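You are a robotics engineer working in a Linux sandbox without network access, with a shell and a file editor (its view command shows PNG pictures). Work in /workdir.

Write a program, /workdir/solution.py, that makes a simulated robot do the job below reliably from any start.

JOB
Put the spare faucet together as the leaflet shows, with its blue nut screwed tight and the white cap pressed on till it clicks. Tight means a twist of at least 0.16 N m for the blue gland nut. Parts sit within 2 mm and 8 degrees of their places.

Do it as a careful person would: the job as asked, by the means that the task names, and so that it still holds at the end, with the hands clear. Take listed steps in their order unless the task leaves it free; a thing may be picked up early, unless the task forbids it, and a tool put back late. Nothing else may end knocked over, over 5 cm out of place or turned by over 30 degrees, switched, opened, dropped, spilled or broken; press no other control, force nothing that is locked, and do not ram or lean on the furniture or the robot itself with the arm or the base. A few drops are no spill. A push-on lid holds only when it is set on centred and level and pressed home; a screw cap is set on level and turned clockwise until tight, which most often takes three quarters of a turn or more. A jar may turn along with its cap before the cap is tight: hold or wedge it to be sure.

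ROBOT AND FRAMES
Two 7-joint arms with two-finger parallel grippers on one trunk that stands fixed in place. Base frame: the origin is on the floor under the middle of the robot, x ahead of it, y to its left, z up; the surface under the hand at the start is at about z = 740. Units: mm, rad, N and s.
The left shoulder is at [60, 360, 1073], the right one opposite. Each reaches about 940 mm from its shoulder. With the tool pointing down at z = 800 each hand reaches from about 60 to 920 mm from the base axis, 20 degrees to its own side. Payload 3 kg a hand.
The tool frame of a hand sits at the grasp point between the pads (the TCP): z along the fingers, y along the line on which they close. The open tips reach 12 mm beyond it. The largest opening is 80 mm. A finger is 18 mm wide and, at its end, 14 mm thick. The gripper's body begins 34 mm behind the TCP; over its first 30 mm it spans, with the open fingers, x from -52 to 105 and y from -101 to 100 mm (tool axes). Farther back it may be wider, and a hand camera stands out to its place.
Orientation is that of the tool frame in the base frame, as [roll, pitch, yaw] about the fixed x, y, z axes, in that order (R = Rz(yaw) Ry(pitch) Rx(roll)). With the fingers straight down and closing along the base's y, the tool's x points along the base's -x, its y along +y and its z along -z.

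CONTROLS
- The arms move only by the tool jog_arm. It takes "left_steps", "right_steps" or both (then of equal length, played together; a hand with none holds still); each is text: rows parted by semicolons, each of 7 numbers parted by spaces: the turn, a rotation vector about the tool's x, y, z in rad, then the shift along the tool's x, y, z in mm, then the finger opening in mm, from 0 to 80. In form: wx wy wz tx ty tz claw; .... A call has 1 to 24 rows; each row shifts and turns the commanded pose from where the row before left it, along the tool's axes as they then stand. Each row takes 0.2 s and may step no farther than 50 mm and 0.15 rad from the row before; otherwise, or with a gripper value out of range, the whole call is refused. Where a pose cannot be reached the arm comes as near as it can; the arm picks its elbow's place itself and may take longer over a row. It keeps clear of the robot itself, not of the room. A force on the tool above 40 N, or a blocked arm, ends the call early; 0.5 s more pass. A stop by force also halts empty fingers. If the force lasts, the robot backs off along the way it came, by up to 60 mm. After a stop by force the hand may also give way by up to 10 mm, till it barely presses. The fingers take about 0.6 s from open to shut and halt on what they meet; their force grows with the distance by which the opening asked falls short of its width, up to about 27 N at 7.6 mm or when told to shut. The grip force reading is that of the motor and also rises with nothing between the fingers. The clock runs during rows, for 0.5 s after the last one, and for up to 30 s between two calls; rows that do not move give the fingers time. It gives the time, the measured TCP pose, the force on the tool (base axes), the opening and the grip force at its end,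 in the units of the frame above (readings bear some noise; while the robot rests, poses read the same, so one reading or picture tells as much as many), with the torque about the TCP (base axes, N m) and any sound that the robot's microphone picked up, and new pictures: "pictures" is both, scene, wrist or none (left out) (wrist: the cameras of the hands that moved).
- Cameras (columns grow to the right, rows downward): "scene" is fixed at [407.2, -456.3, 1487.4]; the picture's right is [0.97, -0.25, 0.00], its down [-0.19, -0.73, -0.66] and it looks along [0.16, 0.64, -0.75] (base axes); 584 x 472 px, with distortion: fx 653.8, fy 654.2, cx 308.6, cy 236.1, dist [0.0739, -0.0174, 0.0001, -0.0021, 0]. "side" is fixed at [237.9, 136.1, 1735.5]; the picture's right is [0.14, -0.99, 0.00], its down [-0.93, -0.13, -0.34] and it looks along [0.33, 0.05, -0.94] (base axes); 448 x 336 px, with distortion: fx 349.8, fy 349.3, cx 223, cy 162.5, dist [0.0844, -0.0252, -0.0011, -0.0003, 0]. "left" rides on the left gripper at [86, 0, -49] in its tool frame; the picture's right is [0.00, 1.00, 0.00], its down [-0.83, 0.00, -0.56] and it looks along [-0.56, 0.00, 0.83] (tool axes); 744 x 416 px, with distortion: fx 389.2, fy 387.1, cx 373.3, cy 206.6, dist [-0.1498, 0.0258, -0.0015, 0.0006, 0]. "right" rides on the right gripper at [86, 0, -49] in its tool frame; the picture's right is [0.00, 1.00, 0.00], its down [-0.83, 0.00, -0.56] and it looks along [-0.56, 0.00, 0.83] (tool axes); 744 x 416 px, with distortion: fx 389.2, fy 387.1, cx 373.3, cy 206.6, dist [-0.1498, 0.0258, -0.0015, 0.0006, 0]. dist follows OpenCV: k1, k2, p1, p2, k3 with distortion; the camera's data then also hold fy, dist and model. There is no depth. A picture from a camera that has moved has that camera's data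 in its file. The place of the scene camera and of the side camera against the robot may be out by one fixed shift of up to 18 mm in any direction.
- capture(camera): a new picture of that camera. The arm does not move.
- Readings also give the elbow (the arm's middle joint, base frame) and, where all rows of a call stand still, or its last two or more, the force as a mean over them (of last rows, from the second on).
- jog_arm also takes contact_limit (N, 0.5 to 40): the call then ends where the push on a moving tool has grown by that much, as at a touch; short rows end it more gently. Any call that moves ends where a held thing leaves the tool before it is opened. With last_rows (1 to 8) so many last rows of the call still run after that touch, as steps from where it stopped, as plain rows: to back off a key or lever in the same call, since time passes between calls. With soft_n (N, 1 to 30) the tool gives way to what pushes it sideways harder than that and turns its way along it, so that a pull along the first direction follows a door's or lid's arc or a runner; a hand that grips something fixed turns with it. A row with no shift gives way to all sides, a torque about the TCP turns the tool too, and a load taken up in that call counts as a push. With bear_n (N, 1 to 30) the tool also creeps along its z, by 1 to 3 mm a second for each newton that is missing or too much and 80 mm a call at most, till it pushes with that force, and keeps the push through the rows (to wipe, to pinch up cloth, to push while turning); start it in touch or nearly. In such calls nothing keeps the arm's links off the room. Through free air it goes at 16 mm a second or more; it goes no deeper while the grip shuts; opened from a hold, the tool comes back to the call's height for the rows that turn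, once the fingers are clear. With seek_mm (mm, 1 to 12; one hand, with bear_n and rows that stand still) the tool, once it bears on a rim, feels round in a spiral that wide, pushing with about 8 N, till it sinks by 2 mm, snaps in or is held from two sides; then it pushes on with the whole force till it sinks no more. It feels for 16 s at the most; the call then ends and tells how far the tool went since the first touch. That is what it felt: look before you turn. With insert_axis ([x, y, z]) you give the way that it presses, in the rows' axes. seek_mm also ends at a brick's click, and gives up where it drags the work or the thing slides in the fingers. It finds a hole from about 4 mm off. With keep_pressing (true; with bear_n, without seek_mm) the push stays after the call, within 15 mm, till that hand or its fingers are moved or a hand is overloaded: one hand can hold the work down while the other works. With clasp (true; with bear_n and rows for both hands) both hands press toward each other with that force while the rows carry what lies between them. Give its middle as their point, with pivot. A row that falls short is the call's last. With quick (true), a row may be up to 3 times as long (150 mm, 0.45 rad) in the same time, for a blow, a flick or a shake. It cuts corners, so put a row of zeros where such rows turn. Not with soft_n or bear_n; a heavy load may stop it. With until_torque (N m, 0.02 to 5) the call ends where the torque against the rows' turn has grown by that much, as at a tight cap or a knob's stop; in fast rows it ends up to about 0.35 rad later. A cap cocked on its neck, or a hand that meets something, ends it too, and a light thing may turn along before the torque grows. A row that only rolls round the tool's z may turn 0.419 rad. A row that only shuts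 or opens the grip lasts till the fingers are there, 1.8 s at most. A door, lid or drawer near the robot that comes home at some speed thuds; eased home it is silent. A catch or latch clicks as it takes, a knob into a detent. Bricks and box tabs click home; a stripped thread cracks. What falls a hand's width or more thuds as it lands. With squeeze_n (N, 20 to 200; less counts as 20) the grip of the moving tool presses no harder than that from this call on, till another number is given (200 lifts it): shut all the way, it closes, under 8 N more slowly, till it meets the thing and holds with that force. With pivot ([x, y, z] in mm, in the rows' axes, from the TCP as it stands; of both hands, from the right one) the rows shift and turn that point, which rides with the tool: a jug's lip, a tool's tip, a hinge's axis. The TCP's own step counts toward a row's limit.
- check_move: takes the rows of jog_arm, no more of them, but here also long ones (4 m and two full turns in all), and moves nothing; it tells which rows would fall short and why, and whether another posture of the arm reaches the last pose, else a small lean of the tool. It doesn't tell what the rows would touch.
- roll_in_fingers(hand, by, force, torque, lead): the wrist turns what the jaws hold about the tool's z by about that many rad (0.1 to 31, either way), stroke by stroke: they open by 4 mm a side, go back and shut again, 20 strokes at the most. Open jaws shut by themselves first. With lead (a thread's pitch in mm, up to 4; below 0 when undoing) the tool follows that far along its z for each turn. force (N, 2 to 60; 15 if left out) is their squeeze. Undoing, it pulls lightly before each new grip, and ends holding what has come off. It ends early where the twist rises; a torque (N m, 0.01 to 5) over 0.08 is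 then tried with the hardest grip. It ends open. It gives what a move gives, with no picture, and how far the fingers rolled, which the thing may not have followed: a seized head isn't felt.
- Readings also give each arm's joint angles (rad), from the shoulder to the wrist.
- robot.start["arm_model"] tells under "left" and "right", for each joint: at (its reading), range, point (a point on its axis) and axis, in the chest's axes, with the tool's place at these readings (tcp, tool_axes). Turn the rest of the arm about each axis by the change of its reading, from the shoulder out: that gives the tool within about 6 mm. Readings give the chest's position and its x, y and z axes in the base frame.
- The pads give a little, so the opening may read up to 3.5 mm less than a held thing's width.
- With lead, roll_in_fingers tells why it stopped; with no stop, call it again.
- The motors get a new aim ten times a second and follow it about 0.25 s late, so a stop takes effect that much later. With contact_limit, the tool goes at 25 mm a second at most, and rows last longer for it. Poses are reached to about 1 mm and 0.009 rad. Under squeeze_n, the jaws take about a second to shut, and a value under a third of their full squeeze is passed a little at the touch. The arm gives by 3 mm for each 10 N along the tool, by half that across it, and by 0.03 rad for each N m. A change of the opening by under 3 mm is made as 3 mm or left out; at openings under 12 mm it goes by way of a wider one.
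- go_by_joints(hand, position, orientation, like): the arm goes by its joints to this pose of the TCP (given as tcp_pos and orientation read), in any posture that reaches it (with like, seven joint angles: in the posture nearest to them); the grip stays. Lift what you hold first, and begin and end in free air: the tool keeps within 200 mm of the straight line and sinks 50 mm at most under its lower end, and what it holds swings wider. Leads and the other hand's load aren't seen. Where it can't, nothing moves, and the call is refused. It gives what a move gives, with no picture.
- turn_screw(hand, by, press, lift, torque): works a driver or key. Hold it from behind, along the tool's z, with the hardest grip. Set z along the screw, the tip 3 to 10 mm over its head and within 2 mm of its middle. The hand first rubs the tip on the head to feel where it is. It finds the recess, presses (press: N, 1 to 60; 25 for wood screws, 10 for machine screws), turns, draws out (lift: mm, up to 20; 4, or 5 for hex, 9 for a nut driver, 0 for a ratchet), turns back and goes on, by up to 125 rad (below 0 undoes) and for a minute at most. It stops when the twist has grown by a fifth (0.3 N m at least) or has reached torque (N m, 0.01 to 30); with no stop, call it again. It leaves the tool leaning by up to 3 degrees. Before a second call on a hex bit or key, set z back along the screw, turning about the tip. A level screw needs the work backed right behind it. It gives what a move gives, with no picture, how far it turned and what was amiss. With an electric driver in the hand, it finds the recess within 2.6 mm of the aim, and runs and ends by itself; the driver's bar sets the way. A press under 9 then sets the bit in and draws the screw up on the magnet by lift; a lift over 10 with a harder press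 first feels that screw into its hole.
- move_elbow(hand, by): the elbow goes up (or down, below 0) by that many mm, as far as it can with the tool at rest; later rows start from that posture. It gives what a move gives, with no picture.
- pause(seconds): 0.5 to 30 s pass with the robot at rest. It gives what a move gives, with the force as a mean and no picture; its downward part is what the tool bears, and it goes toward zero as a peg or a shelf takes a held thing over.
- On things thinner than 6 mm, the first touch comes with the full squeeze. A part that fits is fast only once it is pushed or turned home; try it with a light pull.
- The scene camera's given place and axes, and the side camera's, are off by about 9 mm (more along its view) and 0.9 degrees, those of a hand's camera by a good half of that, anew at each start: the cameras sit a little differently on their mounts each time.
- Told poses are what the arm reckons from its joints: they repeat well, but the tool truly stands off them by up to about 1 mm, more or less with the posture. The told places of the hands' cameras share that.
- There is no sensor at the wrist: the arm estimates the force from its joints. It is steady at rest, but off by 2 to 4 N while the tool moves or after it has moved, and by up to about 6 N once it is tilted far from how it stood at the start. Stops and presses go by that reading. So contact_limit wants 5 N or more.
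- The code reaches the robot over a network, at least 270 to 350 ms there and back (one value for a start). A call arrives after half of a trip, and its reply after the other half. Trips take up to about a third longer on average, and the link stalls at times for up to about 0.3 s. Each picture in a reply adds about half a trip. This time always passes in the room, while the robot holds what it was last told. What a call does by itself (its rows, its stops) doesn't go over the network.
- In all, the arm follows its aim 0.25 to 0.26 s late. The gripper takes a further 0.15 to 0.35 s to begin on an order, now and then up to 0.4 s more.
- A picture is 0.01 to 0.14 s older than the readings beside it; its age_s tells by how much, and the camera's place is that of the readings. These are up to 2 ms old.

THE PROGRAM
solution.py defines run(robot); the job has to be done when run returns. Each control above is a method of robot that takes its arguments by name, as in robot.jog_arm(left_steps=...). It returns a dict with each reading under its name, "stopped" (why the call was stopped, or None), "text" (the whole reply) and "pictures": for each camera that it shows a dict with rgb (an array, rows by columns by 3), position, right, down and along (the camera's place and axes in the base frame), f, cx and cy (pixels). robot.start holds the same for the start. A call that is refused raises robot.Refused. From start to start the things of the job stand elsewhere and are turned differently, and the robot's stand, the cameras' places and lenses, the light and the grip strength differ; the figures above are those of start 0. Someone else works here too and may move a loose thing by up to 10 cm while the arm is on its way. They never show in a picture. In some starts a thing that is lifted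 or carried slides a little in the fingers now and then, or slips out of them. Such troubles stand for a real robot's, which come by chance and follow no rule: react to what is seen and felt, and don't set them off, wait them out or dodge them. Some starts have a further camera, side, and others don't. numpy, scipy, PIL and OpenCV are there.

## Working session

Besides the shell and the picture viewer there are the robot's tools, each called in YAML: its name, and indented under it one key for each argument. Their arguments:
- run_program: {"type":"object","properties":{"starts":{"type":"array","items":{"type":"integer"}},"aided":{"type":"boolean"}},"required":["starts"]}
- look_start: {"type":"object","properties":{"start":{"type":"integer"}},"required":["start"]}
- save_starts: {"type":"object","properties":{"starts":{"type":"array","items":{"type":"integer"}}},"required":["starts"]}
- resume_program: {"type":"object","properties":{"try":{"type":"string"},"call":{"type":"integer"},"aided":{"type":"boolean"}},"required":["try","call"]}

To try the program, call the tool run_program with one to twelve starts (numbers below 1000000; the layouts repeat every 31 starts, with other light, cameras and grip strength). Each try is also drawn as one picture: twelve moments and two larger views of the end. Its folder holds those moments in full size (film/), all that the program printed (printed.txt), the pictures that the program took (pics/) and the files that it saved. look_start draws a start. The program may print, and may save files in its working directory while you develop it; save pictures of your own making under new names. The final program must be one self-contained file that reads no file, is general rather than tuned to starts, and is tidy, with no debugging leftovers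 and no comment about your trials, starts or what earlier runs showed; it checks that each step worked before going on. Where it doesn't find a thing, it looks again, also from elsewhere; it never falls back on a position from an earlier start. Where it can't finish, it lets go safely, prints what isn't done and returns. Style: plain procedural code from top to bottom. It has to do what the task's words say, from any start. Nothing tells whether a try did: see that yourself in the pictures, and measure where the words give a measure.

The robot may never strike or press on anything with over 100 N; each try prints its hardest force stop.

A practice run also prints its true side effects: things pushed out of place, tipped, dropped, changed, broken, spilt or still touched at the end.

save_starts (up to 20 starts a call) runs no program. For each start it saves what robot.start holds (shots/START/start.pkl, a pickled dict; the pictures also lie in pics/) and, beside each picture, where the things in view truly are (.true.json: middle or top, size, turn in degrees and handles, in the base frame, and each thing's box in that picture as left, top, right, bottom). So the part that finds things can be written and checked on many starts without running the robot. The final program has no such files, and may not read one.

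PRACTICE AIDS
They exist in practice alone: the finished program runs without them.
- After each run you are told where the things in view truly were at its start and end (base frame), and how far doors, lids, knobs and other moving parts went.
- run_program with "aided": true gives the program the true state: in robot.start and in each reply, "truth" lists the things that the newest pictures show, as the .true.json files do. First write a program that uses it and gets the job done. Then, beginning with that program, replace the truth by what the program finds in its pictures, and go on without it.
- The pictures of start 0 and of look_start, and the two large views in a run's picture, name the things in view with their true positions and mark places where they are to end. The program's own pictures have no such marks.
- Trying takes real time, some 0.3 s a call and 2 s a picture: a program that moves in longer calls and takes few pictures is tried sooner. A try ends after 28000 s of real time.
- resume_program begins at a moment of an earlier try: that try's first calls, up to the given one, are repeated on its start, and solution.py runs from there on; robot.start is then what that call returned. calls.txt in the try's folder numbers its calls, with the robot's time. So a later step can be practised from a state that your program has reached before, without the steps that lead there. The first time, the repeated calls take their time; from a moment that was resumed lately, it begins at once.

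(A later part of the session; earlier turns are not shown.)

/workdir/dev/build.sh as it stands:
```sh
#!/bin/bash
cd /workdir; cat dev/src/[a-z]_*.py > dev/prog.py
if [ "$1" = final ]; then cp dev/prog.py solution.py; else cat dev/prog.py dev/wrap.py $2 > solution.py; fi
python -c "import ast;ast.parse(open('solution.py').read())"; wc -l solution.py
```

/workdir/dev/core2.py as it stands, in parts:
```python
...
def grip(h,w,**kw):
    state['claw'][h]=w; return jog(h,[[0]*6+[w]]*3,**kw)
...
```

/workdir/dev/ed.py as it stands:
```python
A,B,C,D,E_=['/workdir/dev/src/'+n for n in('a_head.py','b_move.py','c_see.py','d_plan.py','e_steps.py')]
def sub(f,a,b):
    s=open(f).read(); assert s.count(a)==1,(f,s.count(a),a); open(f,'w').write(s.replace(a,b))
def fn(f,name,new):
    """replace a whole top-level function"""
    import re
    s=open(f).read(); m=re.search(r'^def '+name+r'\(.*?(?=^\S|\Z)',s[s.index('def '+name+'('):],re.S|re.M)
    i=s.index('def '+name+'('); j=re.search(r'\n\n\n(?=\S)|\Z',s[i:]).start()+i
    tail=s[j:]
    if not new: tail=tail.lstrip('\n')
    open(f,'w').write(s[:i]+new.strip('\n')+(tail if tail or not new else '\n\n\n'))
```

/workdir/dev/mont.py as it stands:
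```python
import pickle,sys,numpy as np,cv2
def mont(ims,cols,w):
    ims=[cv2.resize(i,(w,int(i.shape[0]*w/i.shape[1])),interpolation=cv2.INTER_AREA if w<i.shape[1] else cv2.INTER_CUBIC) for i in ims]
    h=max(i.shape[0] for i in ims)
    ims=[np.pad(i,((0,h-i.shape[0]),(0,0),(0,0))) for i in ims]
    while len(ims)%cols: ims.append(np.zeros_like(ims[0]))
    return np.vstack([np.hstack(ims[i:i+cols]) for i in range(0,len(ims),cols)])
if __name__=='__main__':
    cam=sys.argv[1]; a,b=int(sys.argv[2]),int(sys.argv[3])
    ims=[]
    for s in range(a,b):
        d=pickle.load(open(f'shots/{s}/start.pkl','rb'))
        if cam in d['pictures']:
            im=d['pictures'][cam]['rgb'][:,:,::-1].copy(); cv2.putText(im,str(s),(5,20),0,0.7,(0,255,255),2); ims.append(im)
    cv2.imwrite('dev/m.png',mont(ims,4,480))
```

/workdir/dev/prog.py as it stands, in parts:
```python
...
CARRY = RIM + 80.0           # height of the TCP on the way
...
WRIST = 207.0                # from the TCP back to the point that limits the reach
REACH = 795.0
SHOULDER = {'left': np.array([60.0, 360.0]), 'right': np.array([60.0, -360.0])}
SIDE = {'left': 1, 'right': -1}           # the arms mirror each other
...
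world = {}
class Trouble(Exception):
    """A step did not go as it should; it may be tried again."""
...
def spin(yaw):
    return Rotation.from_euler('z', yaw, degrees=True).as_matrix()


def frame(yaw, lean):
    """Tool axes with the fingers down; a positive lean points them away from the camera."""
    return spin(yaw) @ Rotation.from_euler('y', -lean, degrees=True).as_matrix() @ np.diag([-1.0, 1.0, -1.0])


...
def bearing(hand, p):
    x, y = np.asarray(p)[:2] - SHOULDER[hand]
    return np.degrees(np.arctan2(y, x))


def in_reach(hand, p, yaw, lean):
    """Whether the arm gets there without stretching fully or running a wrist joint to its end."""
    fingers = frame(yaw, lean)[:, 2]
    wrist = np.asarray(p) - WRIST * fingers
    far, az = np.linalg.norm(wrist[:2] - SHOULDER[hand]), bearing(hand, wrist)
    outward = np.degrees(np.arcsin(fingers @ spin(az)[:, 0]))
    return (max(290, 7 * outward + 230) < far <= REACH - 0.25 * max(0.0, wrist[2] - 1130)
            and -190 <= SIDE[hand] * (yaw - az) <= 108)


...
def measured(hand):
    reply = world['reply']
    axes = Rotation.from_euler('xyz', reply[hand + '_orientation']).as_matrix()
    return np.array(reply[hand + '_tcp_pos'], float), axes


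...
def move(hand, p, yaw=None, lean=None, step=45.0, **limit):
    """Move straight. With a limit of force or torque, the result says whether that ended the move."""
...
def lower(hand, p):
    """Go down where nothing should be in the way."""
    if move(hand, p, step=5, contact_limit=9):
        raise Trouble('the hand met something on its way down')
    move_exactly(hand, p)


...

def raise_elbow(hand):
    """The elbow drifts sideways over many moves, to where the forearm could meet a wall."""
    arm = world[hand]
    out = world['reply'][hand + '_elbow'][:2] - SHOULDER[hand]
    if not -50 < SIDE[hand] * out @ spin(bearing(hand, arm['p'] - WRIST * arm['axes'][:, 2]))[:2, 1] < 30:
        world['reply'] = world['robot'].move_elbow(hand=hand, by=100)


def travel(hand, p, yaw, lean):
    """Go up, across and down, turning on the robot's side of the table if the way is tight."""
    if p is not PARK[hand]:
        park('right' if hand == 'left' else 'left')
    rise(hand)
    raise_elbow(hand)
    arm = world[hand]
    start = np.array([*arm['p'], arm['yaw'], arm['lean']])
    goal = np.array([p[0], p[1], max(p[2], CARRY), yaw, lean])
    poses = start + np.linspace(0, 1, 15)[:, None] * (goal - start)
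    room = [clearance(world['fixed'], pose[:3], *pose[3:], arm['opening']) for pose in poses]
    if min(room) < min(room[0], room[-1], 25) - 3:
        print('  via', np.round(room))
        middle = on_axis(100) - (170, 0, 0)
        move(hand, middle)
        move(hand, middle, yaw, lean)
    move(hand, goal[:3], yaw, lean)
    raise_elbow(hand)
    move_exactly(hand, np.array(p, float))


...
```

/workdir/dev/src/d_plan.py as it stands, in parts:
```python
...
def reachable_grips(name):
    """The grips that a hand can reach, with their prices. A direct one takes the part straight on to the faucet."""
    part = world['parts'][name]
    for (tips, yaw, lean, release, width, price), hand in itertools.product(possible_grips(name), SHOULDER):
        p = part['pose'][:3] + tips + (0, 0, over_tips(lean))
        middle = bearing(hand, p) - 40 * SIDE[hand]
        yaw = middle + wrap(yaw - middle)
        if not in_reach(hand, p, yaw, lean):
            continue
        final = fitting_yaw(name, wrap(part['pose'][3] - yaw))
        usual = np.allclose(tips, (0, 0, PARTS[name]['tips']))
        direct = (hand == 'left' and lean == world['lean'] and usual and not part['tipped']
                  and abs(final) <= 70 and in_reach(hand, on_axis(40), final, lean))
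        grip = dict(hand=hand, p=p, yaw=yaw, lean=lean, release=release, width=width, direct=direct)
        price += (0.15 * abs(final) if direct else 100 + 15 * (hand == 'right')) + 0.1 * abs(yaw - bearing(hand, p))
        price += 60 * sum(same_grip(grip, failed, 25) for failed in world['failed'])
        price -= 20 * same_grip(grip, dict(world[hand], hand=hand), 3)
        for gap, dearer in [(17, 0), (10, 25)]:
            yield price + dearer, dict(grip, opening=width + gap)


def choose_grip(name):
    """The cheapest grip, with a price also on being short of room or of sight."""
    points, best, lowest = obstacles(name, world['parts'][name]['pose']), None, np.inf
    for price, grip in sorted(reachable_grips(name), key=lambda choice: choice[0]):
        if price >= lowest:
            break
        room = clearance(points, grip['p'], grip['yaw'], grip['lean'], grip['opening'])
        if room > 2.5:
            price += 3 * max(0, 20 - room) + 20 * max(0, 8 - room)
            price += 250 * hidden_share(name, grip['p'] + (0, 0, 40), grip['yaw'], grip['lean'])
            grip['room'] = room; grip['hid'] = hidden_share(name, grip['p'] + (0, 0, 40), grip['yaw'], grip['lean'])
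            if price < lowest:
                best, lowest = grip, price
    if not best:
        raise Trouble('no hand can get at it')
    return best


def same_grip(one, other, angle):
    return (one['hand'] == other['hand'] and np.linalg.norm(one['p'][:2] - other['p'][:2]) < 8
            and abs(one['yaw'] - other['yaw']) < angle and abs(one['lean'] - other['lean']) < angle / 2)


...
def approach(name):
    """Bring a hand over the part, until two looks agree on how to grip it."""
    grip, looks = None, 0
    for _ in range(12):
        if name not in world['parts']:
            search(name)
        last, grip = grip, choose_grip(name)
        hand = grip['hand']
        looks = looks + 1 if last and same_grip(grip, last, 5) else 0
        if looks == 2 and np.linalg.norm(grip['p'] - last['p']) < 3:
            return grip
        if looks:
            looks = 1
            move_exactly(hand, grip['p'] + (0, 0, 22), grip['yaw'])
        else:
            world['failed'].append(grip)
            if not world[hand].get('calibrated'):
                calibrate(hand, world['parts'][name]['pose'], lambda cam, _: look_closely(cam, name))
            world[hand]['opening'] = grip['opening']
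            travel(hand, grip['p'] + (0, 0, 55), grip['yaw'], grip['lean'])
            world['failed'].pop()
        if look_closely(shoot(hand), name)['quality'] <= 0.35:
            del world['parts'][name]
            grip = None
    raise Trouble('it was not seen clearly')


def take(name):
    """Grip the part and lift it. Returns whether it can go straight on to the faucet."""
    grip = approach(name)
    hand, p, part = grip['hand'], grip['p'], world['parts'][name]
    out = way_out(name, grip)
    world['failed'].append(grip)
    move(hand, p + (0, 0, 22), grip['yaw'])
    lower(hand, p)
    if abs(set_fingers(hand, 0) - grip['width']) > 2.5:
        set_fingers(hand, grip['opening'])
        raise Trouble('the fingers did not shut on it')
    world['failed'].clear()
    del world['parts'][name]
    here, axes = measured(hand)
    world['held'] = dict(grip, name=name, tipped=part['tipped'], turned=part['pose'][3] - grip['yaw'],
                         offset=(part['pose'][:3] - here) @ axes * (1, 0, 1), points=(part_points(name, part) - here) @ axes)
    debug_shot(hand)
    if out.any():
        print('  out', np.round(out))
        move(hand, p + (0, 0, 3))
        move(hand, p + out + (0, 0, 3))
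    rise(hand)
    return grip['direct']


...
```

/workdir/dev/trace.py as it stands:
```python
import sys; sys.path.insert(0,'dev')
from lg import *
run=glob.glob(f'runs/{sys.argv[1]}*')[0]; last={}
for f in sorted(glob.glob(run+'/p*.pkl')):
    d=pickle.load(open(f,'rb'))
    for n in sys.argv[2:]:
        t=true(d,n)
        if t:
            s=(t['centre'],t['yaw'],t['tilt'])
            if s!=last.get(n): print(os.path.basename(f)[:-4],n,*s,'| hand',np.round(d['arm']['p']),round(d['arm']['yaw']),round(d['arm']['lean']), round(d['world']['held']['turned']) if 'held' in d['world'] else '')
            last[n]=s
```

View /workdir/dev/m.png

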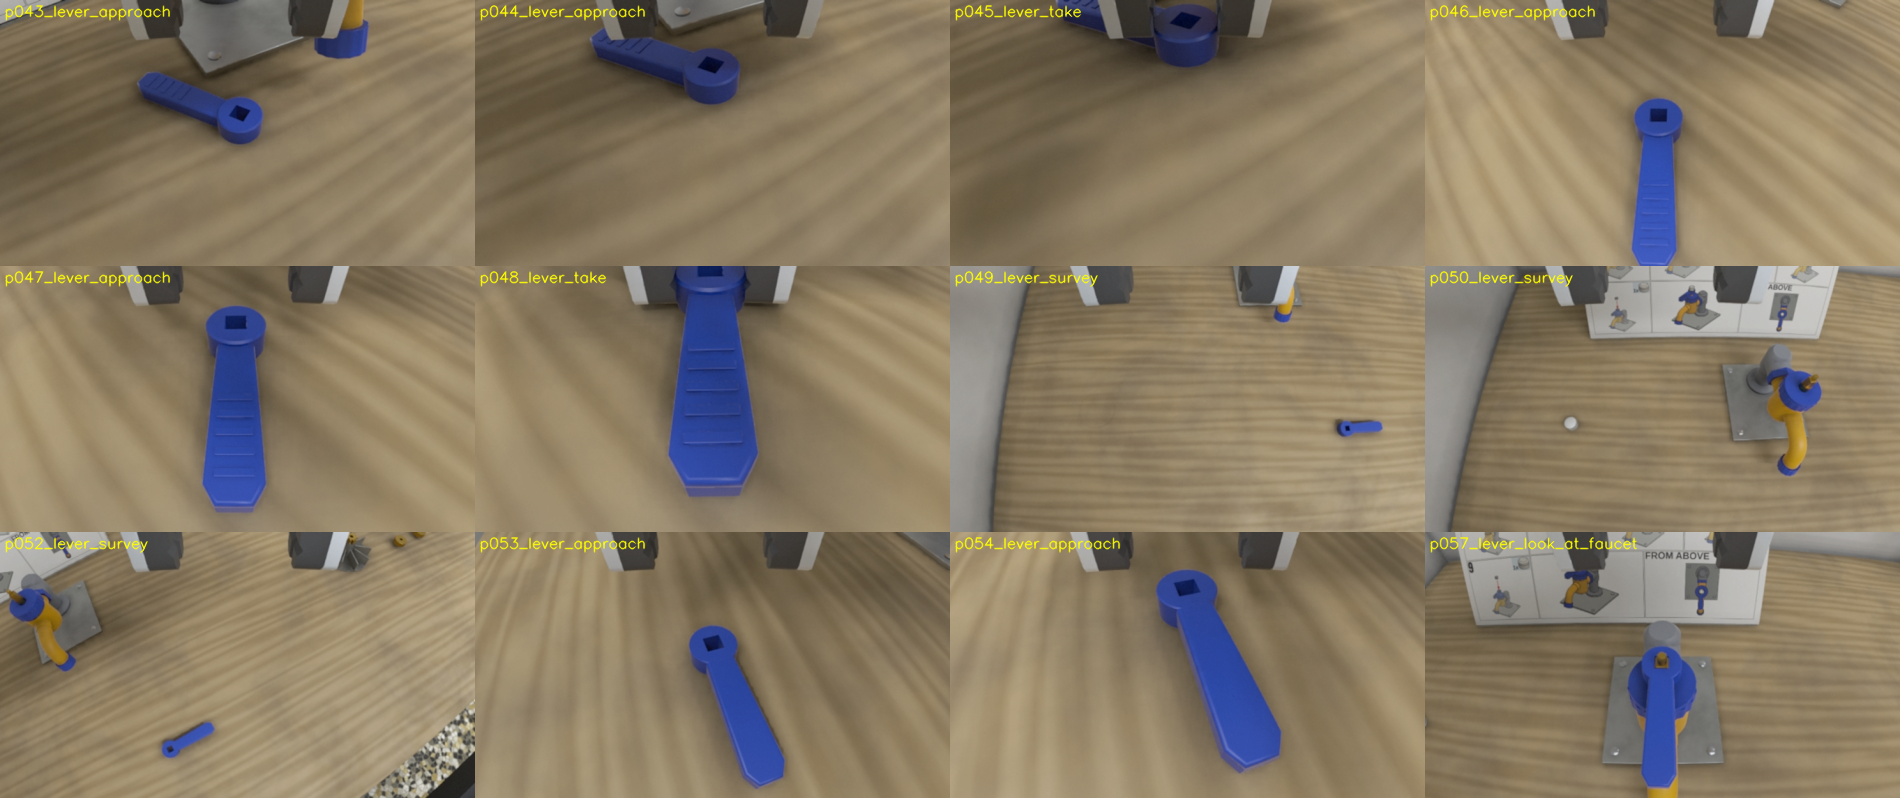

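```bash
cd /workdir && cat > /tmp/e.py <<'EOF'
import sys; sys.path.insert(0,'dev')
from ed import *
sub(B,'''def in_reach(hand, p, yaw, lean):
    """Whether the arm gets there without stretching fully or running a wrist joint to its end."""
    fingers = frame(yaw, lean)[:, 2]
    wrist = np.asarray(p) - WRIST * fingers
    far, az = np.linalg.norm(wrist[:2] - SHOULDER[hand]), bearing(hand, wrist)
    outward = np.degrees(np.arcsin(fingers @ spin(az)[:, 0]))
    return (max(290, 7 * outward + 230) < far <= REACH - 0.25 * max(0.0, wrist[2] - 1130)
''','''def wrist_place(hand, p, yaw, lean):
    """The wrist's level distance and bearing from the shoulder, and its height."""
    wrist = np.asarray(p) - WRIST * frame(yaw, lean)[:, 2]
    return np.linalg.norm(wrist[:2] - SHOULDER[hand]), bearing(hand, wrist), wrist[2]


def in_reach(hand, p, yaw, lean):
    """Whether the arm gets there without stretching fully or running a wrist joint to its end."""
    far, az, height = wrist_place(hand, p, yaw, lean)
    outward = np.degrees(np.arcsin(frame(yaw, lean)[:, 2] @ spin(az)[:, 0]))
    return (max(290, 7 * outward + 230) < far <= REACH - 0.25 * max(0.0, height - 1130)
''')
fn(B,'rise','')
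fn(B,'raise_elbow','''def raise_elbow(hand):
    """The elbow drifts sideways as the hand moves, to where the forearm could meet a wall."""
    arm = world[hand]
    out = SIDE[hand] * (world['reply'][hand + '_elbow'][:2] - SHOULDER[hand])
    aside = out @ spin(wrist_place(hand, arm['p'], arm['yaw'], arm['lean'])[1])[:2, 1]
    if abs(aside) > 55 or (aside > 20 and out[1] > 30):
        world['reply'] = world['robot'].move_elbow(hand=hand, by=100)


def glide(hand, p, yaw, lean):
    """Move straight with the elbow kept up; in stages near the shoulder, where it drifts fast."""
    arm = world[hand]
    start, goal = np.array([*arm['p'], arm['yaw'], arm['lean']]), np.array([*p, yaw, lean])
    near = min(wrist_place(hand, pose[:3], *pose[3:])[0] for pose in (start, goal)) < 530
    stages = 1 + near * int(np.linalg.norm((goal - start) * (0.5, 0.5, 1, 1, 2)) / 55)
    for pose in np.linspace(start, goal, stages + 1)[1:]:
        raise_elbow(hand)
        move(hand, pose[:3], *pose[3:])
    raise_elbow(hand)


def rise(hand):
    arm = world[hand]
    if arm['p'][2] < CARRY - 1:
        glide(hand, (*arm['p'][:2], CARRY), arm['yaw'], arm['lean'])
''')
sub(B,'''    rise(hand)
    raise_elbow(hand)
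    arm''','''    rise(hand)
    arm''')
sub(B,'''        move(hand, middle)
        move(hand, middle, yaw, lean)
    move(hand, goal[:3], yaw, lean)
    raise_elbow(hand)
    move_exactly(hand, np.array(p, float))
''','''        glide(hand, middle, *start[3:])
        glide(hand, middle, yaw, lean)
    glide(hand, goal[:3], yaw, lean)
    if p[2] < CARRY:
        glide(hand, p, yaw, lean)
    settle(hand)
''')
fn(B,'move_exactly','''def settle(hand):
    """Take out what error a move in free air has left."""
    arm = world[hand]
    p = arm['p']
    for _ in range(3):
        here, axes = measured(hand)
        twisted = Rotation.from_matrix(axes.T @ arm['axes']).magnitude() > 0.012
        if np.linalg.norm((here - p) * (1, 1, 0.6)) < 0.6 and not twisted:
            break
        arm.update(p=here, axes=axes if twisted else arm['axes'])
        move(hand, p)


def move_exactly(hand, p, yaw=None, lean=None):
    move(hand, p, yaw, lean)
    settle(hand)
''')
sub(B,'''        raise Trouble('the hand met something on its way down')
    move_exactly(hand, p)''','''        raise Trouble('the hand met something on its way down')
    settle(hand)''')
sub(D,"price -= 20 * same_grip(grip, dict(world[hand], hand=hand), 3)","price -= 60 * same_grip(grip, dict(world[hand], hand=hand), 3)")
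sub(D,"        if room > 2.5:\n","        if room > 2.5 - same_grip(grip, dict(world[grip['hand']], hand=grip['hand']), 3):\n")
EOF
python /tmp/e.py && dev/build.sh; grep -n "same_grip(grip, dict" dev/src/d_plan.py
```

```text
1243 solution.py
92:        price -= 60 * same_grip(grip, dict(world[hand], hand=hand), 3)
104:        if room > 2.5 - same_grip(grip, dict(world[grip['hand']], hand=grip['hand']), 3):
```

run_program:
  starts: [191,192,213,210]
  aided: true

```text
start 191: the program ran to its end; ended at 855 s after 544 calls; force stops 0; side effects: none; picture: runs/035_start191/film.png
truly, at the start (base frame, mm): steel strainer cup middle [823.0, 243.0, 746.0], turned -134.0 degrees; black seat ring middle [812.0, -145.0, 745.0], turned 96.0 degrees; white valve disc middle [653.0, -18.0, 745.0], turned 54.0 degrees; brass spindle middle [731.0, 194.0, 766.0], turned -15.0 degrees; red packing ring middle [594.0, 194.0, 745.0], turned -19.0 degrees; blue faucet lever middle [503.0, -68.0, 746.0], turned -109.0 degrees; blue gland nut middle [626.0, 74.0, 748.0], turned -63.0 degrees; white lever cap middle [735.0, -61.0, 746.0], turned -2.0 degrees
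truly, at the end (base frame, mm): steel strainer cup middle [720.0, 70.0, 800.0], turned -123.0 degrees; black seat ring middle [720.0, 70.0, 811.0], turned 151.0 degrees; white valve disc middle [720.0, 70.0, 822.0], turned -90.0 degrees; brass spindle middle [720.0, 70.0, 854.0], turned -1.0 degrees; red packing ring middle [720.0, 70.0, 841.0], turned 1.0 degrees; blue faucet lever middle [692.0, 71.0, 867.0], turned 179.0 degrees; blue gland nut middle [720.0, 70.0, 844.0], turned -32.0 degrees; white lever cap middle [720.0, 70.0, 880.0], turned 48.0 degrees; fan wheel middle [620.0, -460.0, 761.0], turned -90.0 degrees
  calibrated left 7 (np.float64(0.42), array([-5.5, -3.1, -5.7]), array([719.4,  69.4, 845. ,   0. ]))
spout 180.0 20
prepared [719.44  69.43 845.  ] [-5.5 -3.1 -5.7] lean 0.0 missing []
  plan strainer l -10 0   822 243 0 
strainer short 0.5
  seen strainer 0.83 -0.81 [-0.6   0.11 -0.13]
  plan seat ring r 20 0 relay 0.0 w26.5  811 -144 0 
  calibrated right 7 (np.float64(0.29), array([-3.1,  0.7, 11.8]), array([ 811.4, -145.3,  740. ,    0. ]))
  plan seat ring l -30 0   470 100 28 
  plan seat ring l -30 0   527 97 0 
seat ring short 1.1
  seen seat ring 1.0 -2.1 [-2.   -0.02  0.24]
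  plan disc l 70 0   652 -18 0 
  plan disc l 70 0 relay 0.0 w26.5  652 -19 54 
  plan disc l 40 0   470 100 -48 
disc short 0.2
  seen disc 1.0 -0.32 [-0.18 -0.08  0.26]
  plan spindle l -40 0   729 195 0 
  plan spindle l -40 0   730 194 0 
spindle short -0.1
  seen spindle 1.0 -0.95 [-0.84  0.2  -1.05]
  spindle high -1.2
  square 0 7.4
  plan packing ring l -20 0   596 194 0 
  plan packing ring l -20 0   594 193 0 
packing ring short -0.3
  seen packing ring 1.0 -0.85 [-0.85  0.77  0.14]
  plan nut l -10 31 relay 31 w43.7 r10 625 74 0 
   look True 0.62 [632.4  73.  740.    0. ]
   look True 0.6 [632.3  72.9 740.    0. ]
   ~slid nut take 55 [ 5.4  0.6 -3.8] tilt 0 yaw -62
  out [-18.  31.   0.]
  plan nut l -30 0   470 100 18 
  plan nut l -30 0   465 99 0 
nut short 1.2
  seen nut 1.0 0.0 [-0.73 -0.61  1.27]
  nut 1119 2
  plan lever l 60 0   507 -50 258 
  plan lever l 63 0   512 -41 251 
   look True 0.74 [512.3 -41.2 740.  250.1]
lever short 0.6
lever 178.0 16.3
lever 178.0 16.3
  plan cap l -50 0   732 -62 0 
   ~slid cap take 70 [-1.9  0.2  0. ] tilt 0 yaw -2
cap short 0.6
   ~heard snap 838.0
  seen cap 1.0 1.33 [ 0.49 -0.15  0.31]
lever 178.0 16.3
END 12 elbow (362, 12.5) q7 2.026 cpu 26 pics 73 todo []

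start 192: the program ran to its end; ended at 846 s after 530 calls; force stops 0; side effects: none; picture: runs/035_start192/film.png
truly, at the start (base frame, mm): steel strainer cup middle [561.0, -27.0, 746.0], turned 37.0 degrees; black seat ring middle [648.0, 299.0, 745.0], turned 174.0 degrees; white valve disc middle [600.0, 97.0, 745.0], turned -95.0 degrees; brass spindle middle [678.0, -119.0, 766.0], turned -39.0 degrees; red packing ring middle [713.0, 417.0, 745.0], turned -69.0 degrees; blue faucet lever middle [773.0, -7.0, 746.0], turned 6.0 degrees; blue gland nut middle [586.0, -190.0, 748.0], turned 122.0 degrees; white lever cap middle [505.0, 112.0, 746.0], turned 156.0 degrees; fan wheel middle [570.0, -460.0, 761.0], turned -90.0 degrees
truly, at the end (base frame, mm): steel strainer cup middle [670.0, 71.0, 800.0], turned 109.0 degrees; black seat ring middle [670.0, 70.0, 811.0], turned -176.0 degrees; white valve disc middle [670.0, 70.0, 822.0], turned 90.0 degrees; brass spindle middle [670.0, 70.0, 854.0], turned 0.0 degrees; red packing ring middle [670.0, 70.0, 841.0], turned -79.0 degrees; blue faucet lever middle [642.0, 70.0, 867.0], turned 180.0 degrees; blue gland nut middle [670.0, 70.0, 844.0], turned 178.0 degrees; white lever cap middle [670.0, 70.0, 880.0], turned -173.0 degrees; fan wheel middle [570.0, -460.0, 761.0], turned -90.0 degrees; faucet leaflet middle [929.0, 154.0, 873.0], turned -89.0 degrees
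  calibrated left 7 (np.float64(0.4), array([ 1.8,  0.2, -4.2]), array([669.8,  70.1, 845. ,   0. ]))
spout 180.0 20
prepared [669.77  70.14 845.  ] [ 1.8  0.2 -4.2] lean 0.0 missing []
  plan strainer l -80 0   560 -28 0 
  plan strainer l -60 0   606 -55 0 
  plan strainer l -60 0   606 -55 0 
strainer short -0.1
  seen strainer 0.92 -0.9 [-0.75  0.09 -0.13]
  plan seat ring l -10 0   648 299 0 
seat ring short 0.4
  seen seat ring 1.0 -1.9 [-1.73 -0.05  0.26]
  plan disc l -80 31 relay 31 w26.5 r3 600 97 0 
  out [3. 5. 0.]
  plan disc l -100 0   410 40 164 
  plan disc l -100 0   410 41 -17 
  plan disc l -100 0   410 40 -17 
disc short 0.1
  seen disc 1.0 -0.26 [-0.07 -0.1   0.27]
  plan spindle l -40 0   680 -126 0 
spindle short 0.3
  seen spindle 1.0 -0.91 [-0.82  0.18 -1.1 ]
  spindle high -1.4
  square 0 7.5
  plan packing ring l 10 0   714 418 0 
packing ring short -0.5
  seen packing ring 1.0 -0.72 [-0.82  0.77  0.12]
  plan nut l -50 0   586 -191 0 
nut short 0.6
  seen nut 1.0 0.01 [-0.66 -0.62  1.28]
  nut 1095 2
  plan lever r 90 0 relay 0 w22 r7 746 -9 7 
   look True 0.75 [743.4  -9.6 740.    6.1]
   look False 0.41 [738.3 -11.1 740.  -54.5]
   look False 0.45 [739.7 -11.6 740.  -15.6]
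  calibrated right 5 (np.float64(0.71), array([ 1.6,  2.1, -9.5]), array([744.1, -10.1, 740. ,   5.9]))
  plan lever l -45 0   410 40 135 
   look True 0.73 [409.   40.7 740.  130.8]
   look True 0.75 [409.3  40.5 740.  129.5]
lever short 0.3
lever -178.0 16.3
lever -178.0 16.3
  plan cap l -30 0   505 113 0 
   ~slid cap put_on 66 [-2.5  0.6  0.3] tilt 0 yaw 156
cap short 0.9
   ~heard snap 832.4
  seen cap 1.0 1.29 [ 0.5  -0.17  0.31]
lever -179.5 17.2
END 19 elbow (437, 227.7) q7 2.121 cpu 25 pics 68 todo []

start 213: the program ran to its end; ended at 676 s after 428 calls; force stops 0; side effects: none; picture: runs/035_start213/film.png
truly, at the start (base frame, mm): steel strainer cup middle [552.0, 62.0, 746.0], turned -149.0 degrees; black seat ring middle [784.0, 167.0, 745.0], turned -89.0 degrees; white valve disc middle [641.0, 181.0, 745.0], turned -166.0 degrees; brass spindle middle [623.0, 97.0, 766.0], turned 31.0 degrees; red packing ring middle [569.0, 7.0, 745.0], turned -75.0 degrees; blue faucet lever middle [578.0, -72.0, 746.0], turned 118.0 degrees; blue gland nut middle [702.0, -77.0, 748.0], turned 77.0 degrees; white lever cap middle [707.0, 233.0, 746.0], turned 102.0 degrees; fan wheel middle [570.0, -460.0, 761.0], turned -90.0 degrees; faucet leaflet middle [915.0, 14.0, 873.0], turned -91.0 degrees; blower side plate middle [737.0, -459.0, 765.0], turned -70.0 degrees
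truly, at the end (base frame, mm): steel strainer cup middle [670.0, 70.0, 800.0], turned -124.0 degrees; black seat ring middle [670.0, 71.0, 811.0], turned -103.0 degrees; white valve disc middle [670.0, 70.0, 822.0], turned -89.0 degrees; brass spindle middle [670.0, 70.0, 854.0], turned 180.0 degrees; red packing ring middle [670.0, 70.0, 841.0], turned -94.0 degrees; blue faucet lever middle [642.0, 70.0, 867.0], turned 180.0 degrees; blue gland nut middle [670.0, 70.0, 844.0], turned 110.0 degrees; white lever cap middle [670.0, 70.0, 880.0], turned 107.0 degrees; fan wheel middle [570.0, -460.0, 761.0], turned -90.0 degrees
  calibrated left 7 (np.float64(0.44), array([-2.6, -1. , -9.6]), array([669.8,  69.7, 845. ,   0. ]))
spout 180.0 20
prepared [669.79  69.7  845.  ] [-2.6 -1.  -9.6] lean 0.0 missing []
  plan strainer l -130 0  r7 550 60 0 
   look False 0.05 [547.7  57.3 740.    0. ]
  plan strainer l -30 0   506 129 0 
strainer short -0.3
  seen strainer 0.91 -0.72 [-0.53  0.1  -0.24]
  plan seat ring l 10 0  r12 784 165 0 
seat ring short -0.1
  seen seat ring 1.0 -1.89 [-1.71 -0.06  0.24]
  plan disc l -90 0   642 181 0 
disc short 2.0
  seen disc 1.0 -0.27 [-0.01 -0.1   0.26]
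  plan spindle l -90 24 relay 24 w11 r5 622 96 0 
   look True 0.7 [622.5  95.3 740.    0. ]
  out [3. 5. 0.]
  plan spindle l -40 0   410 60 89 
spindle short -0.2
  seen spindle 1.0 -0.93 [-0.77  0.19 -1.07]
  spindle high -0.8
  square 0 7.4
  plan packing ring l 20 0  r10 568 6 0 
  plan packing ring l 20 0  r10 569 7 0 
  plan packing ring l 20 0  r11 569 7 0 
packing ring short -0.6
  seen packing ring 1.0 -0.82 [-0.78  0.77  0.12]
  plan nut l -30 0   702 -77 0 
nut short 0.6
  seen nut 1.0 0.01 [-0.72 -0.63  1.29]
  nut 1084 2
  plan lever l -60 0   594 -98 120 
   look True 0.72 [591.  -97.7 740.  119.1]
  plan lever l -61 0   591 -98 119 
   look True 0.74 [591.3 -98.  740.  118.7]
   ~slid lever put_on 54 [ 0.1 -0.2  2.3] tilt 4 yaw 0
lever short 1.1
lever -179.0 16.3
lever -179.0 16.3
  plan cap l -10 0   706 233 0 
cap short 1.4
   ~heard snap 659.4
  seen cap 1.0 1.4 [ 0.52 -0.17  0.31]
lever -180.0 16.3
END 7 elbow (362, 96.1) q7 2.089 cpu 21 pics 62 todo []

start 210: the program ran to its end; ended at 903 s after 550 calls; force stops 0; side effects: none; picture: runs/035_start210/film.png
truly, at the start (base frame, mm): steel strainer cup middle [719.0, 271.0, 746.0], turned -60.0 degrees; black seat ring middle [538.0, -7.0, 745.0], turned 55.0 degrees; white valve disc middle [765.0, -76.0, 745.0], turned 103.0 degrees; brass spindle middle [679.0, 80.0, 766.0], turned -90.0 degrees; red packing ring middle [648.0, 244.0, 745.0], turned 162.0 degrees; blue faucet lever middle [757.0, -154.0, 746.0], turned 0.0 degrees; blue gland nut middle [764.0, 161.0, 748.0], turned -126.0 degrees; white lever cap middle [658.0, 167.0, 746.0], turned -83.0 degrees
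truly, at the end (base frame, mm): steel strainer cup middle [820.0, 70.0, 800.0], turned -49.0 degrees; black seat ring middle [820.0, 71.0, 811.0], turned 91.0 degrees; white valve disc middle [820.0, 71.0, 822.0], turned 91.0 degrees; brass spindle middle [820.0, 70.0, 854.0], turned -91.0 degrees; red packing ring middle [820.0, 70.0, 841.0], turned 172.0 degrees; blue faucet lever middle [791.0, 70.0, 867.0], turned 179.0 degrees; blue gland nut middle [820.0, 70.0, 844.0], turned -73.0 degrees; white lever cap middle [819.0, 70.0, 880.0], turned -63.0 degrees
  calibrated left 7 (np.float64(0.34), array([ 4. ,  4.9, -4.1]), array([819.3,  70.3, 845. ,   0. ]))
spout 180.0 20
prepared [819.33  70.34 845.  ] [ 4.   4.9 -4.1] lean 8.0 missing []
  plan strainer l -10 8   718 271 0 
strainer short 0.5
  seen strainer 0.87 -0.88 [-0.74  0.13 -0.11]
  plan seat ring l -40 8   537 -7 0 
seat ring short 0.5
  seen seat ring 1.0 -2.02 [-1.84 -0.02  0.24]
  plan disc r 20 0 relay 0 w26.5  765 -78 0 
  calibrated right 7 (np.float64(0.18), array([-4.2,  0.3,  5.4]), array([764.5, -76.3, 740. , -76.7]))
  plan disc l 30 8   510 80 -52 
  plan disc l 30 8   510 80 -53 
disc short -0.9
  seen disc 1.0 -0.28 [-0.05 -0.09  0.25]
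  plan spindle l -20 8   677 79 0 
spindle short -0.4
  seen spindle 1.0 -0.9 [-0.86  0.19 -1.05]
  spindle high -1.2
  square 0 7.6
  plan packing ring l -10 8   648 244 0 
packing ring short -1.4
  seen packing ring 1.0 -0.8 [-0.81  0.79  0.13]
  plan nut l -50 8   763 161 0 
nut short 0.6
  seen nut 1.0 0.0 [-0.69 -0.66  1.31]
  nut 1078 2
  plan lever r -6 0 relay 0 w22  731 -156 354 
  plan lever r -8 0 relay 0 w22  728 -154 0 
   look False 0.66 [ 7.281e+02 -1.542e+02  7.400e+02 -4.000e-01]
   ~stop 695.7 stopped in row 4 (right hand): the held thing left the tool; the commanded pose is now the measured one [600.4, 369.5, 1019.2] 53.8
lever: stopped in row 4 (right hand): the held thing left the tool; the commanded pose is now the measured one
  plan lever r -1 0 relay 0 w22  724 -156 359 
   ~heard thud 763.1
   ~stop 763.1 stopped in row 20 (right hand): the held thing left the tool; the commanded pose is now the measured one [599.5, 370.1, 1019.6] 53.8
lever: stopped in row 20 (right hand): the held thing left the tool; the commanded pose is now the measured one
  plan lever l -166 8   666 -95 14 
   look False 0.72 [665.9 -94.8 740.   14.3]
lever short 0.5
lever -180.0 16.3
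lever 179.0 16.3
  plan cap l -20 8   657 167 0 
  plan cap l -20 8   656 168 0 
  plan cap l -20 8   656 168 0 
   ~slid cap take 75 [-2.5 -0.2  0.4] tilt 0 yaw -83
cap short 0.9
   ~heard snap 881.0
  seen cap 1.0 1.29 [ 0.47 -0.17  0.31]
lever -180.0 16.3
END 5 elbow (362, 780.9) q7 2.152 cpu 18 pics 78 todo []
```

```bash
cd /workdir && python dev/trace.py 035_start210 lever; awk '$2>672 && $2<765' runs/035_start210/log.txt | grep -v "survey" | cut -c1-190; python dev/t_elbow.py 035 | head -32 | sed -n '1,8p;27,32p'; awk '$2>212 && $2<240' runs/035_start192/log.txt | cut -c1-170
```

```text
p001_strainer_survey lever [757.0, -154.0, 746.0] 0.0 0 | hand [ 475.  332. 1051.] -3 -18 
p056_lever_survey lever [753.0, -155.0, 746.0] -1.0 0 | hand [ 475.  332. 1051.] -3 -18 
p063_lever_survey lever [694.0, -87.0, 746.0] 15.0 0 | hand [ 475.  332. 1051.] -3 -18 
p070_lever_put_on lever [791.0, 70.0, 898.0] -179.0 1 | hand [819.  70. 909.] 0 8 180
p071_lever_look_at_faucet lever [792.0, 70.0, 866.0] 179.0 4 | hand [793.  79. 956.] 0 0 
p077_cap_look_at_faucet lever [791.0, 70.0, 867.0] 179.0 2 | hand [807. 103. 936.] 59 0 
397 672.3 move<settle<travel<park l [600.1, 371.1, 1020.8] y1.1 l-0.0 F[0.6, -0.2, 0.2] Tz0.04 o53.8 e[ 153  361 1386]   
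398 673.3 move<settle<travel<park l [600.3, 369.6, 1019.4] y1.1 l-0.0 F[0.3, 0.1, 1.1] Tz0.07 o53.8 e[ 153  361 1386]   
399 675.0 move<glide<travel<approach r [421.8, -475.9, 1037.8] y-27.2 l-0.3 F[-0.5, 0.6, 1.2] Tz-0.02 o39.3 e[  -9 -341 1392]   
400 676.7 move<glide<travel<approach r [483.6, -412.3, 1015.9] y-22.9 l0.1 F[-1.4, 0.3, 0.6] Tz-0.16 o39.3 e[  49 -351 1399]   
401 679.1 move<glide<travel<approach r [545.1, -349.7, 993.2] y-18.6 l-0.1 F[-1.2, 1.0, -0.2] Tz-0.04 o39.3 e[ 116 -355 1395]   
402 680.8 move<glide<travel<approach r [607.2, -286.2, 971.0] y-14.3 l-0.3 F[-1.4, 0.1, 1.4] Tz-0.18 o39.3 e[ 185 -352 1375]   
403 682.4 move<glide<travel<approach r [669.4, -221.7, 948.7] y-10.2 l-0.1 F[-0.9, 0.5, 0.1] Tz-0.17 o39.3 e[ 250 -340 1338]   
404 684.0 move<glide<travel<approach r [731.7, -157.7, 927.1] y-6.2 l-0.1 F[-0.9, 0.0, 1.1] Tz-0.15 o39.3 e[ 308 -316 1281]   
405 685.6 move<glide<travel<approach r [731.4, -157.6, 812.0] y-6.2 l-0.1 F[0.4, 0.1, 0.5] Tz-0.12 o39.3 e[ 341 -308 1232]   
406 686.6 move<settle<travel<approach r [731.3, -156.3, 810.1] y-6.2 l0.0 F[0.5, -0.6, 2.0] Tz-0.2 o39.3 e[ 341 -307 1230]   
408 688.5 move<move_exactly<approach<take r [728.3, -154.8, 777.2] y-8.4 l-0.1 F[0.5, 0.2, 1.3] Tz-0.12 o39.3 e[ 349 -303 1213]   
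410 690.1 move<take<fit<persist r [728.2, -154.9, 777.1] y-8.4 l-0.2 F[0.3, 0.3, 0.7] Tz-0.13 o39.3 e[ 349 -303 1214]   
411 691.9 move<lower<take<fit r [727.9, -154.6, 754.5] y-8.7 l-0.0 F[0.2, 0.5, 0.7] Tz-0.01 o39.3 e[ 355 -300 1200] {'contact_limit': 9}  
412 693.5 set_fingers<take<fit<persist r [727.8, -154.6, 754.4] y-8.7 l-0.0 F[0.2, 0.8, 0.9] Tz-0.03 o22.6 e[ 355 -300 1200]   
414 695.7 move<glide<rise<take r [728.2, -156.0, 873.3] y-8.8 l-0.0 F[-0.2, 0.4, 0.4] Tz-0.16 o0.0 e[ 321 -313 1263]   stopped in row 4 (right hand): the held thing left the tool; the comman
415 697.0 move<glide<rise<recover r [727.6, -155.9, 924.8] y-8.8 l-0.1 F[-0.3, 0.8, 0.1] Tz-0.14 o0.0 e[ 306 -314 1283]   
416 698.6 set_fingers<let_go<recover<persist r [727.6, -155.8, 924.8] y-8.8 l-0.1 F[-0.5, 1.3, 0.3] Tz-0.18 o39.0 e[ 306 -314 1283]   
417 701.0 move<glide<travel<park r [667.0, -219.0, 947.7] y-12.6 l0.2 F[-0.7, 1.0, 0.6] Tz-0.09 o39.0 e[ 248 -338 1339]   
418 702.8 move<glide<travel<park r [605.0, -283.7, 969.2] y-16.2 l0.1 F[-0.2, 2.6, -0.3] Tz0.06 o39.0 e[ 183 -351 1375]   
419 704.4 move<glide<travel<park r [545.0, -347.4, 992.1] y-20.0 l0.2 F[1.0, 1.0, -0.3] Tz0.01 o39.0 e[ 116 -355 1395]   
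420 706.0 move<glide<travel<park r [483.1, -410.9, 1014.3] y-23.5 l-0.1 F[0.6, 2.3, -0.6] Tz-0.14 o39.0 e[  49 -353 1399]   
421 707.6 move<glide<travel<park r [421.3, -475.1, 1037.8] y-27.1 l-0.1 F[-0.3, 1.3, 0.5] Tz-0.15 o39.0 e[ -12 -345 1391]   
422 709.4 move<glide<travel<park r [360.1, -539.0, 1059.8] y-31.0 l-0.0 F[1.8, 0.6, -0.3] Tz-0.1 o39.0 e[ -54 -328 1377]   
423 710.4 move<settle<travel<park r [360.2, -540.2, 1060.0] y-31.0 l-0.0 F[0.8, 1.6, 0.2] Tz-0.14 o39.0 e[ -54 -329 1378]   
438 732.3 move<glide<travel<park l [600.2, 370.2, 1019.5] y1.0 l0.2 F[-0.4, -1.3, 1.5] Tz-0.01 o53.8 e[ 153  361 1386]   
439 734.3 move<glide<travel<approach r [421.4, -476.0, 1037.7] y-26.1 l-0.0 F[-0.7, 0.0, 0.8] Tz-0.07 o39.0 e[ -12 -345 1391]   
440 736.1 move<glide<travel<approach r [482.0, -411.7, 1015.0] y-20.9 l0.1 F[-0.9, -0.7, 1.4] Tz-0.07 o39.0 e[  47 -354 1399]   
441 738.5 move<glide<travel<approach r [542.1, -348.9, 992.5] y-16.1 l-0.1 F[-0.1, 0.9, 0.1] Tz-0.13 o39.0 e[ 114 -355 1395]   
442 740.2 move<glide<travel<approach r [602.7, -285.0, 970.0] y-10.9 l-0.2 F[-1.0, -1.4, 0.6] Tz-0.11 o39.0 e[ 182 -350 1376]   
443 741.8 move<glide<travel<approach r [663.6, -221.1, 947.6] y-5.9 l-0.3 F[-1.4, 0.5, 0.8] Tz-0.08 o39.0 e[ 246 -337 1341]   
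444 744.2 move<glide<travel<approach r [724.4, -156.7, 925.4] y-1.1 l-0.0 F[-1.3, 0.0, -0.2] Tz0.0 o39.0 e[ 303 -313 1286]   
445 746.0 move<glide<travel<approach r [724.2, -156.7, 811.1] y-1.1 l-0.0 F[0.3, 0.6, 1.1] Tz-0.17 o39.0 e[ 338 -308 1236]   
446 747.1 move<settle<travel<approach r [723.8, -156.7, 809.9] y-1.1 l-0.0 F[0.4, 1.2, 1.3] Tz-0.02 o39.0 e[ 338 -308 1236]   
448 749.3 move<move_exactly<approach<take r [724.0, -154.5, 776.8] y-0.6 l-0.0 F[-0.6, 1.9, 0.6] Tz0.04 o39.0 e[ 348 -304 1216]   
450 751.0 move<take<fit<persist r [723.9, -154.6, 776.8] y-0.6 l-0.0 F[-0.5, 2.1, 0.7] Tz0.05 o39.0 e[ 348 -304 1216]   
451 752.9 move<lower<take<fit r [724.1, -154.7, 754.0] y-0.6 l-0.0 F[-0.1, 0.9, 1.9] Tz0.04 o39.0 e[ 354 -302 1202] {'contact_limit': 9}  
452 753.9 move<settle<lower<take r [724.1, -154.6, 755.3] y-0.6 l-0.0 F[-0.3, 0.8, 1.0] Tz-0.01 o39.0 e[ 354 -302 1203]   
453 755.5 set_fingers<take<fit<persist r [724.1, -154.6, 755.2] y-0.6 l-0.0 F[-0.4, 1.1, 1.0] Tz0.0 o22.4 e[ 354 -302 1203]   
455 758.2 move<glide<rise<take r [724.1, -155.3, 926.0] y-0.6 l-0.0 F[-1.7, 0.5, -0.7] Tz-0.11 o22.4 e[ 303 -313 1286]   
456 763.1 move<glide<travel<set_down r [645.6, -56.7, 925.4] y90.5 l-0.2 F[0.6, -0.2, 0.4] Tz-0.14 o0.0 e[ 289 -318 1302]  thud stopped in row 20 (right hand): the held thing left the tool; 
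457 764.7 set_fingers<let_go<recover<persist r [645.6, -56.7, 925.3] y90.6 l-0.2 F[0.3, -0.4, 0.9] Tz-0.14 o39.0 e[ 289 -318 1302]   
largest changes
394 1 69 -41 -219 163 035_start192/ 135 move<glide<travel<set_down left
395 -44 1 24 -95 144 035_start213/ 186 move<glide<travel<set_down left
394 -50 1 -35 -137 128 035_start192/ 139 move<glide<travel<set_down left
439 0 2 67 164 437 035_start192/ 155 move<glide<travel<approach left
395 41 1 -45 50 339 035_start192/ 152 move<glide<rise<let_go left
409 -50 1 -22 -109 153 035_start191/ 340 move<glide<travel<set_down left
398 1 2 50 119 403 035_start192/ 153 move<glide<travel<approach left
largest y
439 0 2 67 164 437 035_start192/ 155 move<glide<travel<approach left
398 1 2 50 119 403 035_start192/ 153 move<glide<travel<approach left
543 -113 1 44 75 366 035_start192/ 120 move<glide<travel<approach left
477 15 66 2 3 362 035_start210/ 467 move<glide<travel<survey left
479 26 56 0 3 362 035_start213/ 63 move<glide<travel<survey left
146 212.5 move<glide<rise<let_go l [405.6, 40.7, 799.1] y-2.5 l31.1 F[-1.2, 2.1, -0.1] Tz-0.12 o43.2 e[  77  122 1296]   
147 213.6 glide<rise<let_go<set_down l [405.5, 40.5, 798.8] y-2.3 l31.2 F[-1.0, 2.0, -0.4] Tz-0.11 o43.2 e[  76  122 1296] {'hand': 'left', 'by': 100}  
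148 214.8 move<glide<rise<let_go l [405.2, 40.6, 840.7] y-2.5 l31.0 F[0.5, 1.4, -0.4] Tz-0.09 o43.2 e[  47  147 1320]   
149 217.1 glide<rise<let_go<set_down l [405.4, 40.3, 841.1] y-2.3 l31.2 F[-0.5, 1.8, -0.8] Tz-0.17 o43.2 e[  55  152 1325] {'hand': 'left', 'by': 100}  
150 218.3 move<glide<rise<let_go l [404.5, 40.0, 883.5] y-2.5 l31.1 F[-1.4, 1.4, -0.3] Tz-0.18 o43.2 e[  52  200 1358]   
151 219.9 glide<rise<let_go<set_down l [405.1, 40.6, 883.2] y-2.3 l31.2 F[-0.9, 2.3, -1.5] Tz-0.15 o43.2 e[  96  238 1374] {'hand': 'left', 'by': 100}  
152 221.2 move<glide<rise<let_go l [404.2, 40.0, 924.6] y-2.5 l31.2 F[-0.2, 1.0, -1.0] Tz-0.13 o43.2 e[ 138  339 1390]   
153 223.9 move<glide<travel<approach l [406.0, 40.0, 925.7] y-35.1 l20.9 F[-0.9, 1.5, -0.3] Tz-0.08 o43.2 e[ 186  403 1371]   
154 225.3 glide<travel<approach<take l [406.2, 40.0, 925.6] y-35.1 l20.9 F[-0.3, 1.3, 0.1] Tz-0.13 o43.2 e[ 154  362 1386] {'hand': 'left', 'by': 100}  
155 227.7 move<glide<travel<approach l [408.2, 40.3, 925.7] y-67.4 l10.4 F[0.1, 0.6, -0.3] Tz-0.11 o43.2 e[ 222  437 1346]   
156 229.8 glide<travel<approach<take l [408.1, 40.3, 925.5] y-67.3 l10.4 F[0.3, 0.7, -0.7] Tz0.07 o43.2 e[ 129  328 1391] {'hand': 'left', 'by': 100}  
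157 232.2 move<glide<travel<approach l [410.2, 40.4, 925.4] y-99.8 l0.1 F[0.2, -0.2, -0.6] Tz-0.1 o43.2 e[ 117  294 1388]   
158 233.4 move<glide<travel<approach l [410.4, 40.6, 887.5] y-99.8 l0.1 F[0.1, -0.2, 0.1] Tz-0.01 o43.2 e[ 105  240 1373]   
159 235.3 glide<travel<approach<take l [410.1, 40.5, 887.5] y-99.9 l-0.0 F[1.2, 0.1, -0.4] Tz-0.15 o43.2 e[ 133  270 1378] {'hand': 'left', 'by': 100}  
160 236.5 move<glide<travel<approach l [409.9, 40.1, 849.8] y-99.9 l-0.0 F[-0.6, 0.1, 0.0] Tz-0.12 o43.2 e[ 145  240 1365]   
161 237.7 move<glide<travel<approach l [410.6, 40.0, 813.2] y-99.8 l0.0 F[0.3, -0.4, 1.6] Tz-0.09 o43.2 e[ 160  214 1348]   
162 238.7 move<settle<travel<approach l [409.4, 39.6, 812.7] y-99.9 l-0.0 F[-0.4, 0.3, -0.6] Tz-0.11 o43.2 e[ 160  214 1348]   
163 239.8 move<settle<travel<approach l [410.5, 40.2, 813.3] y-99.9 l-0.0 F[-0.2, 0.9, 0.0] Tz-0.13 o43.2 e[ 160  214 1347]   
```

```bash
cd /workdir && python dev/lg.py 035_start210 4 lever_approach lever_take
```

```text
(no output)
```

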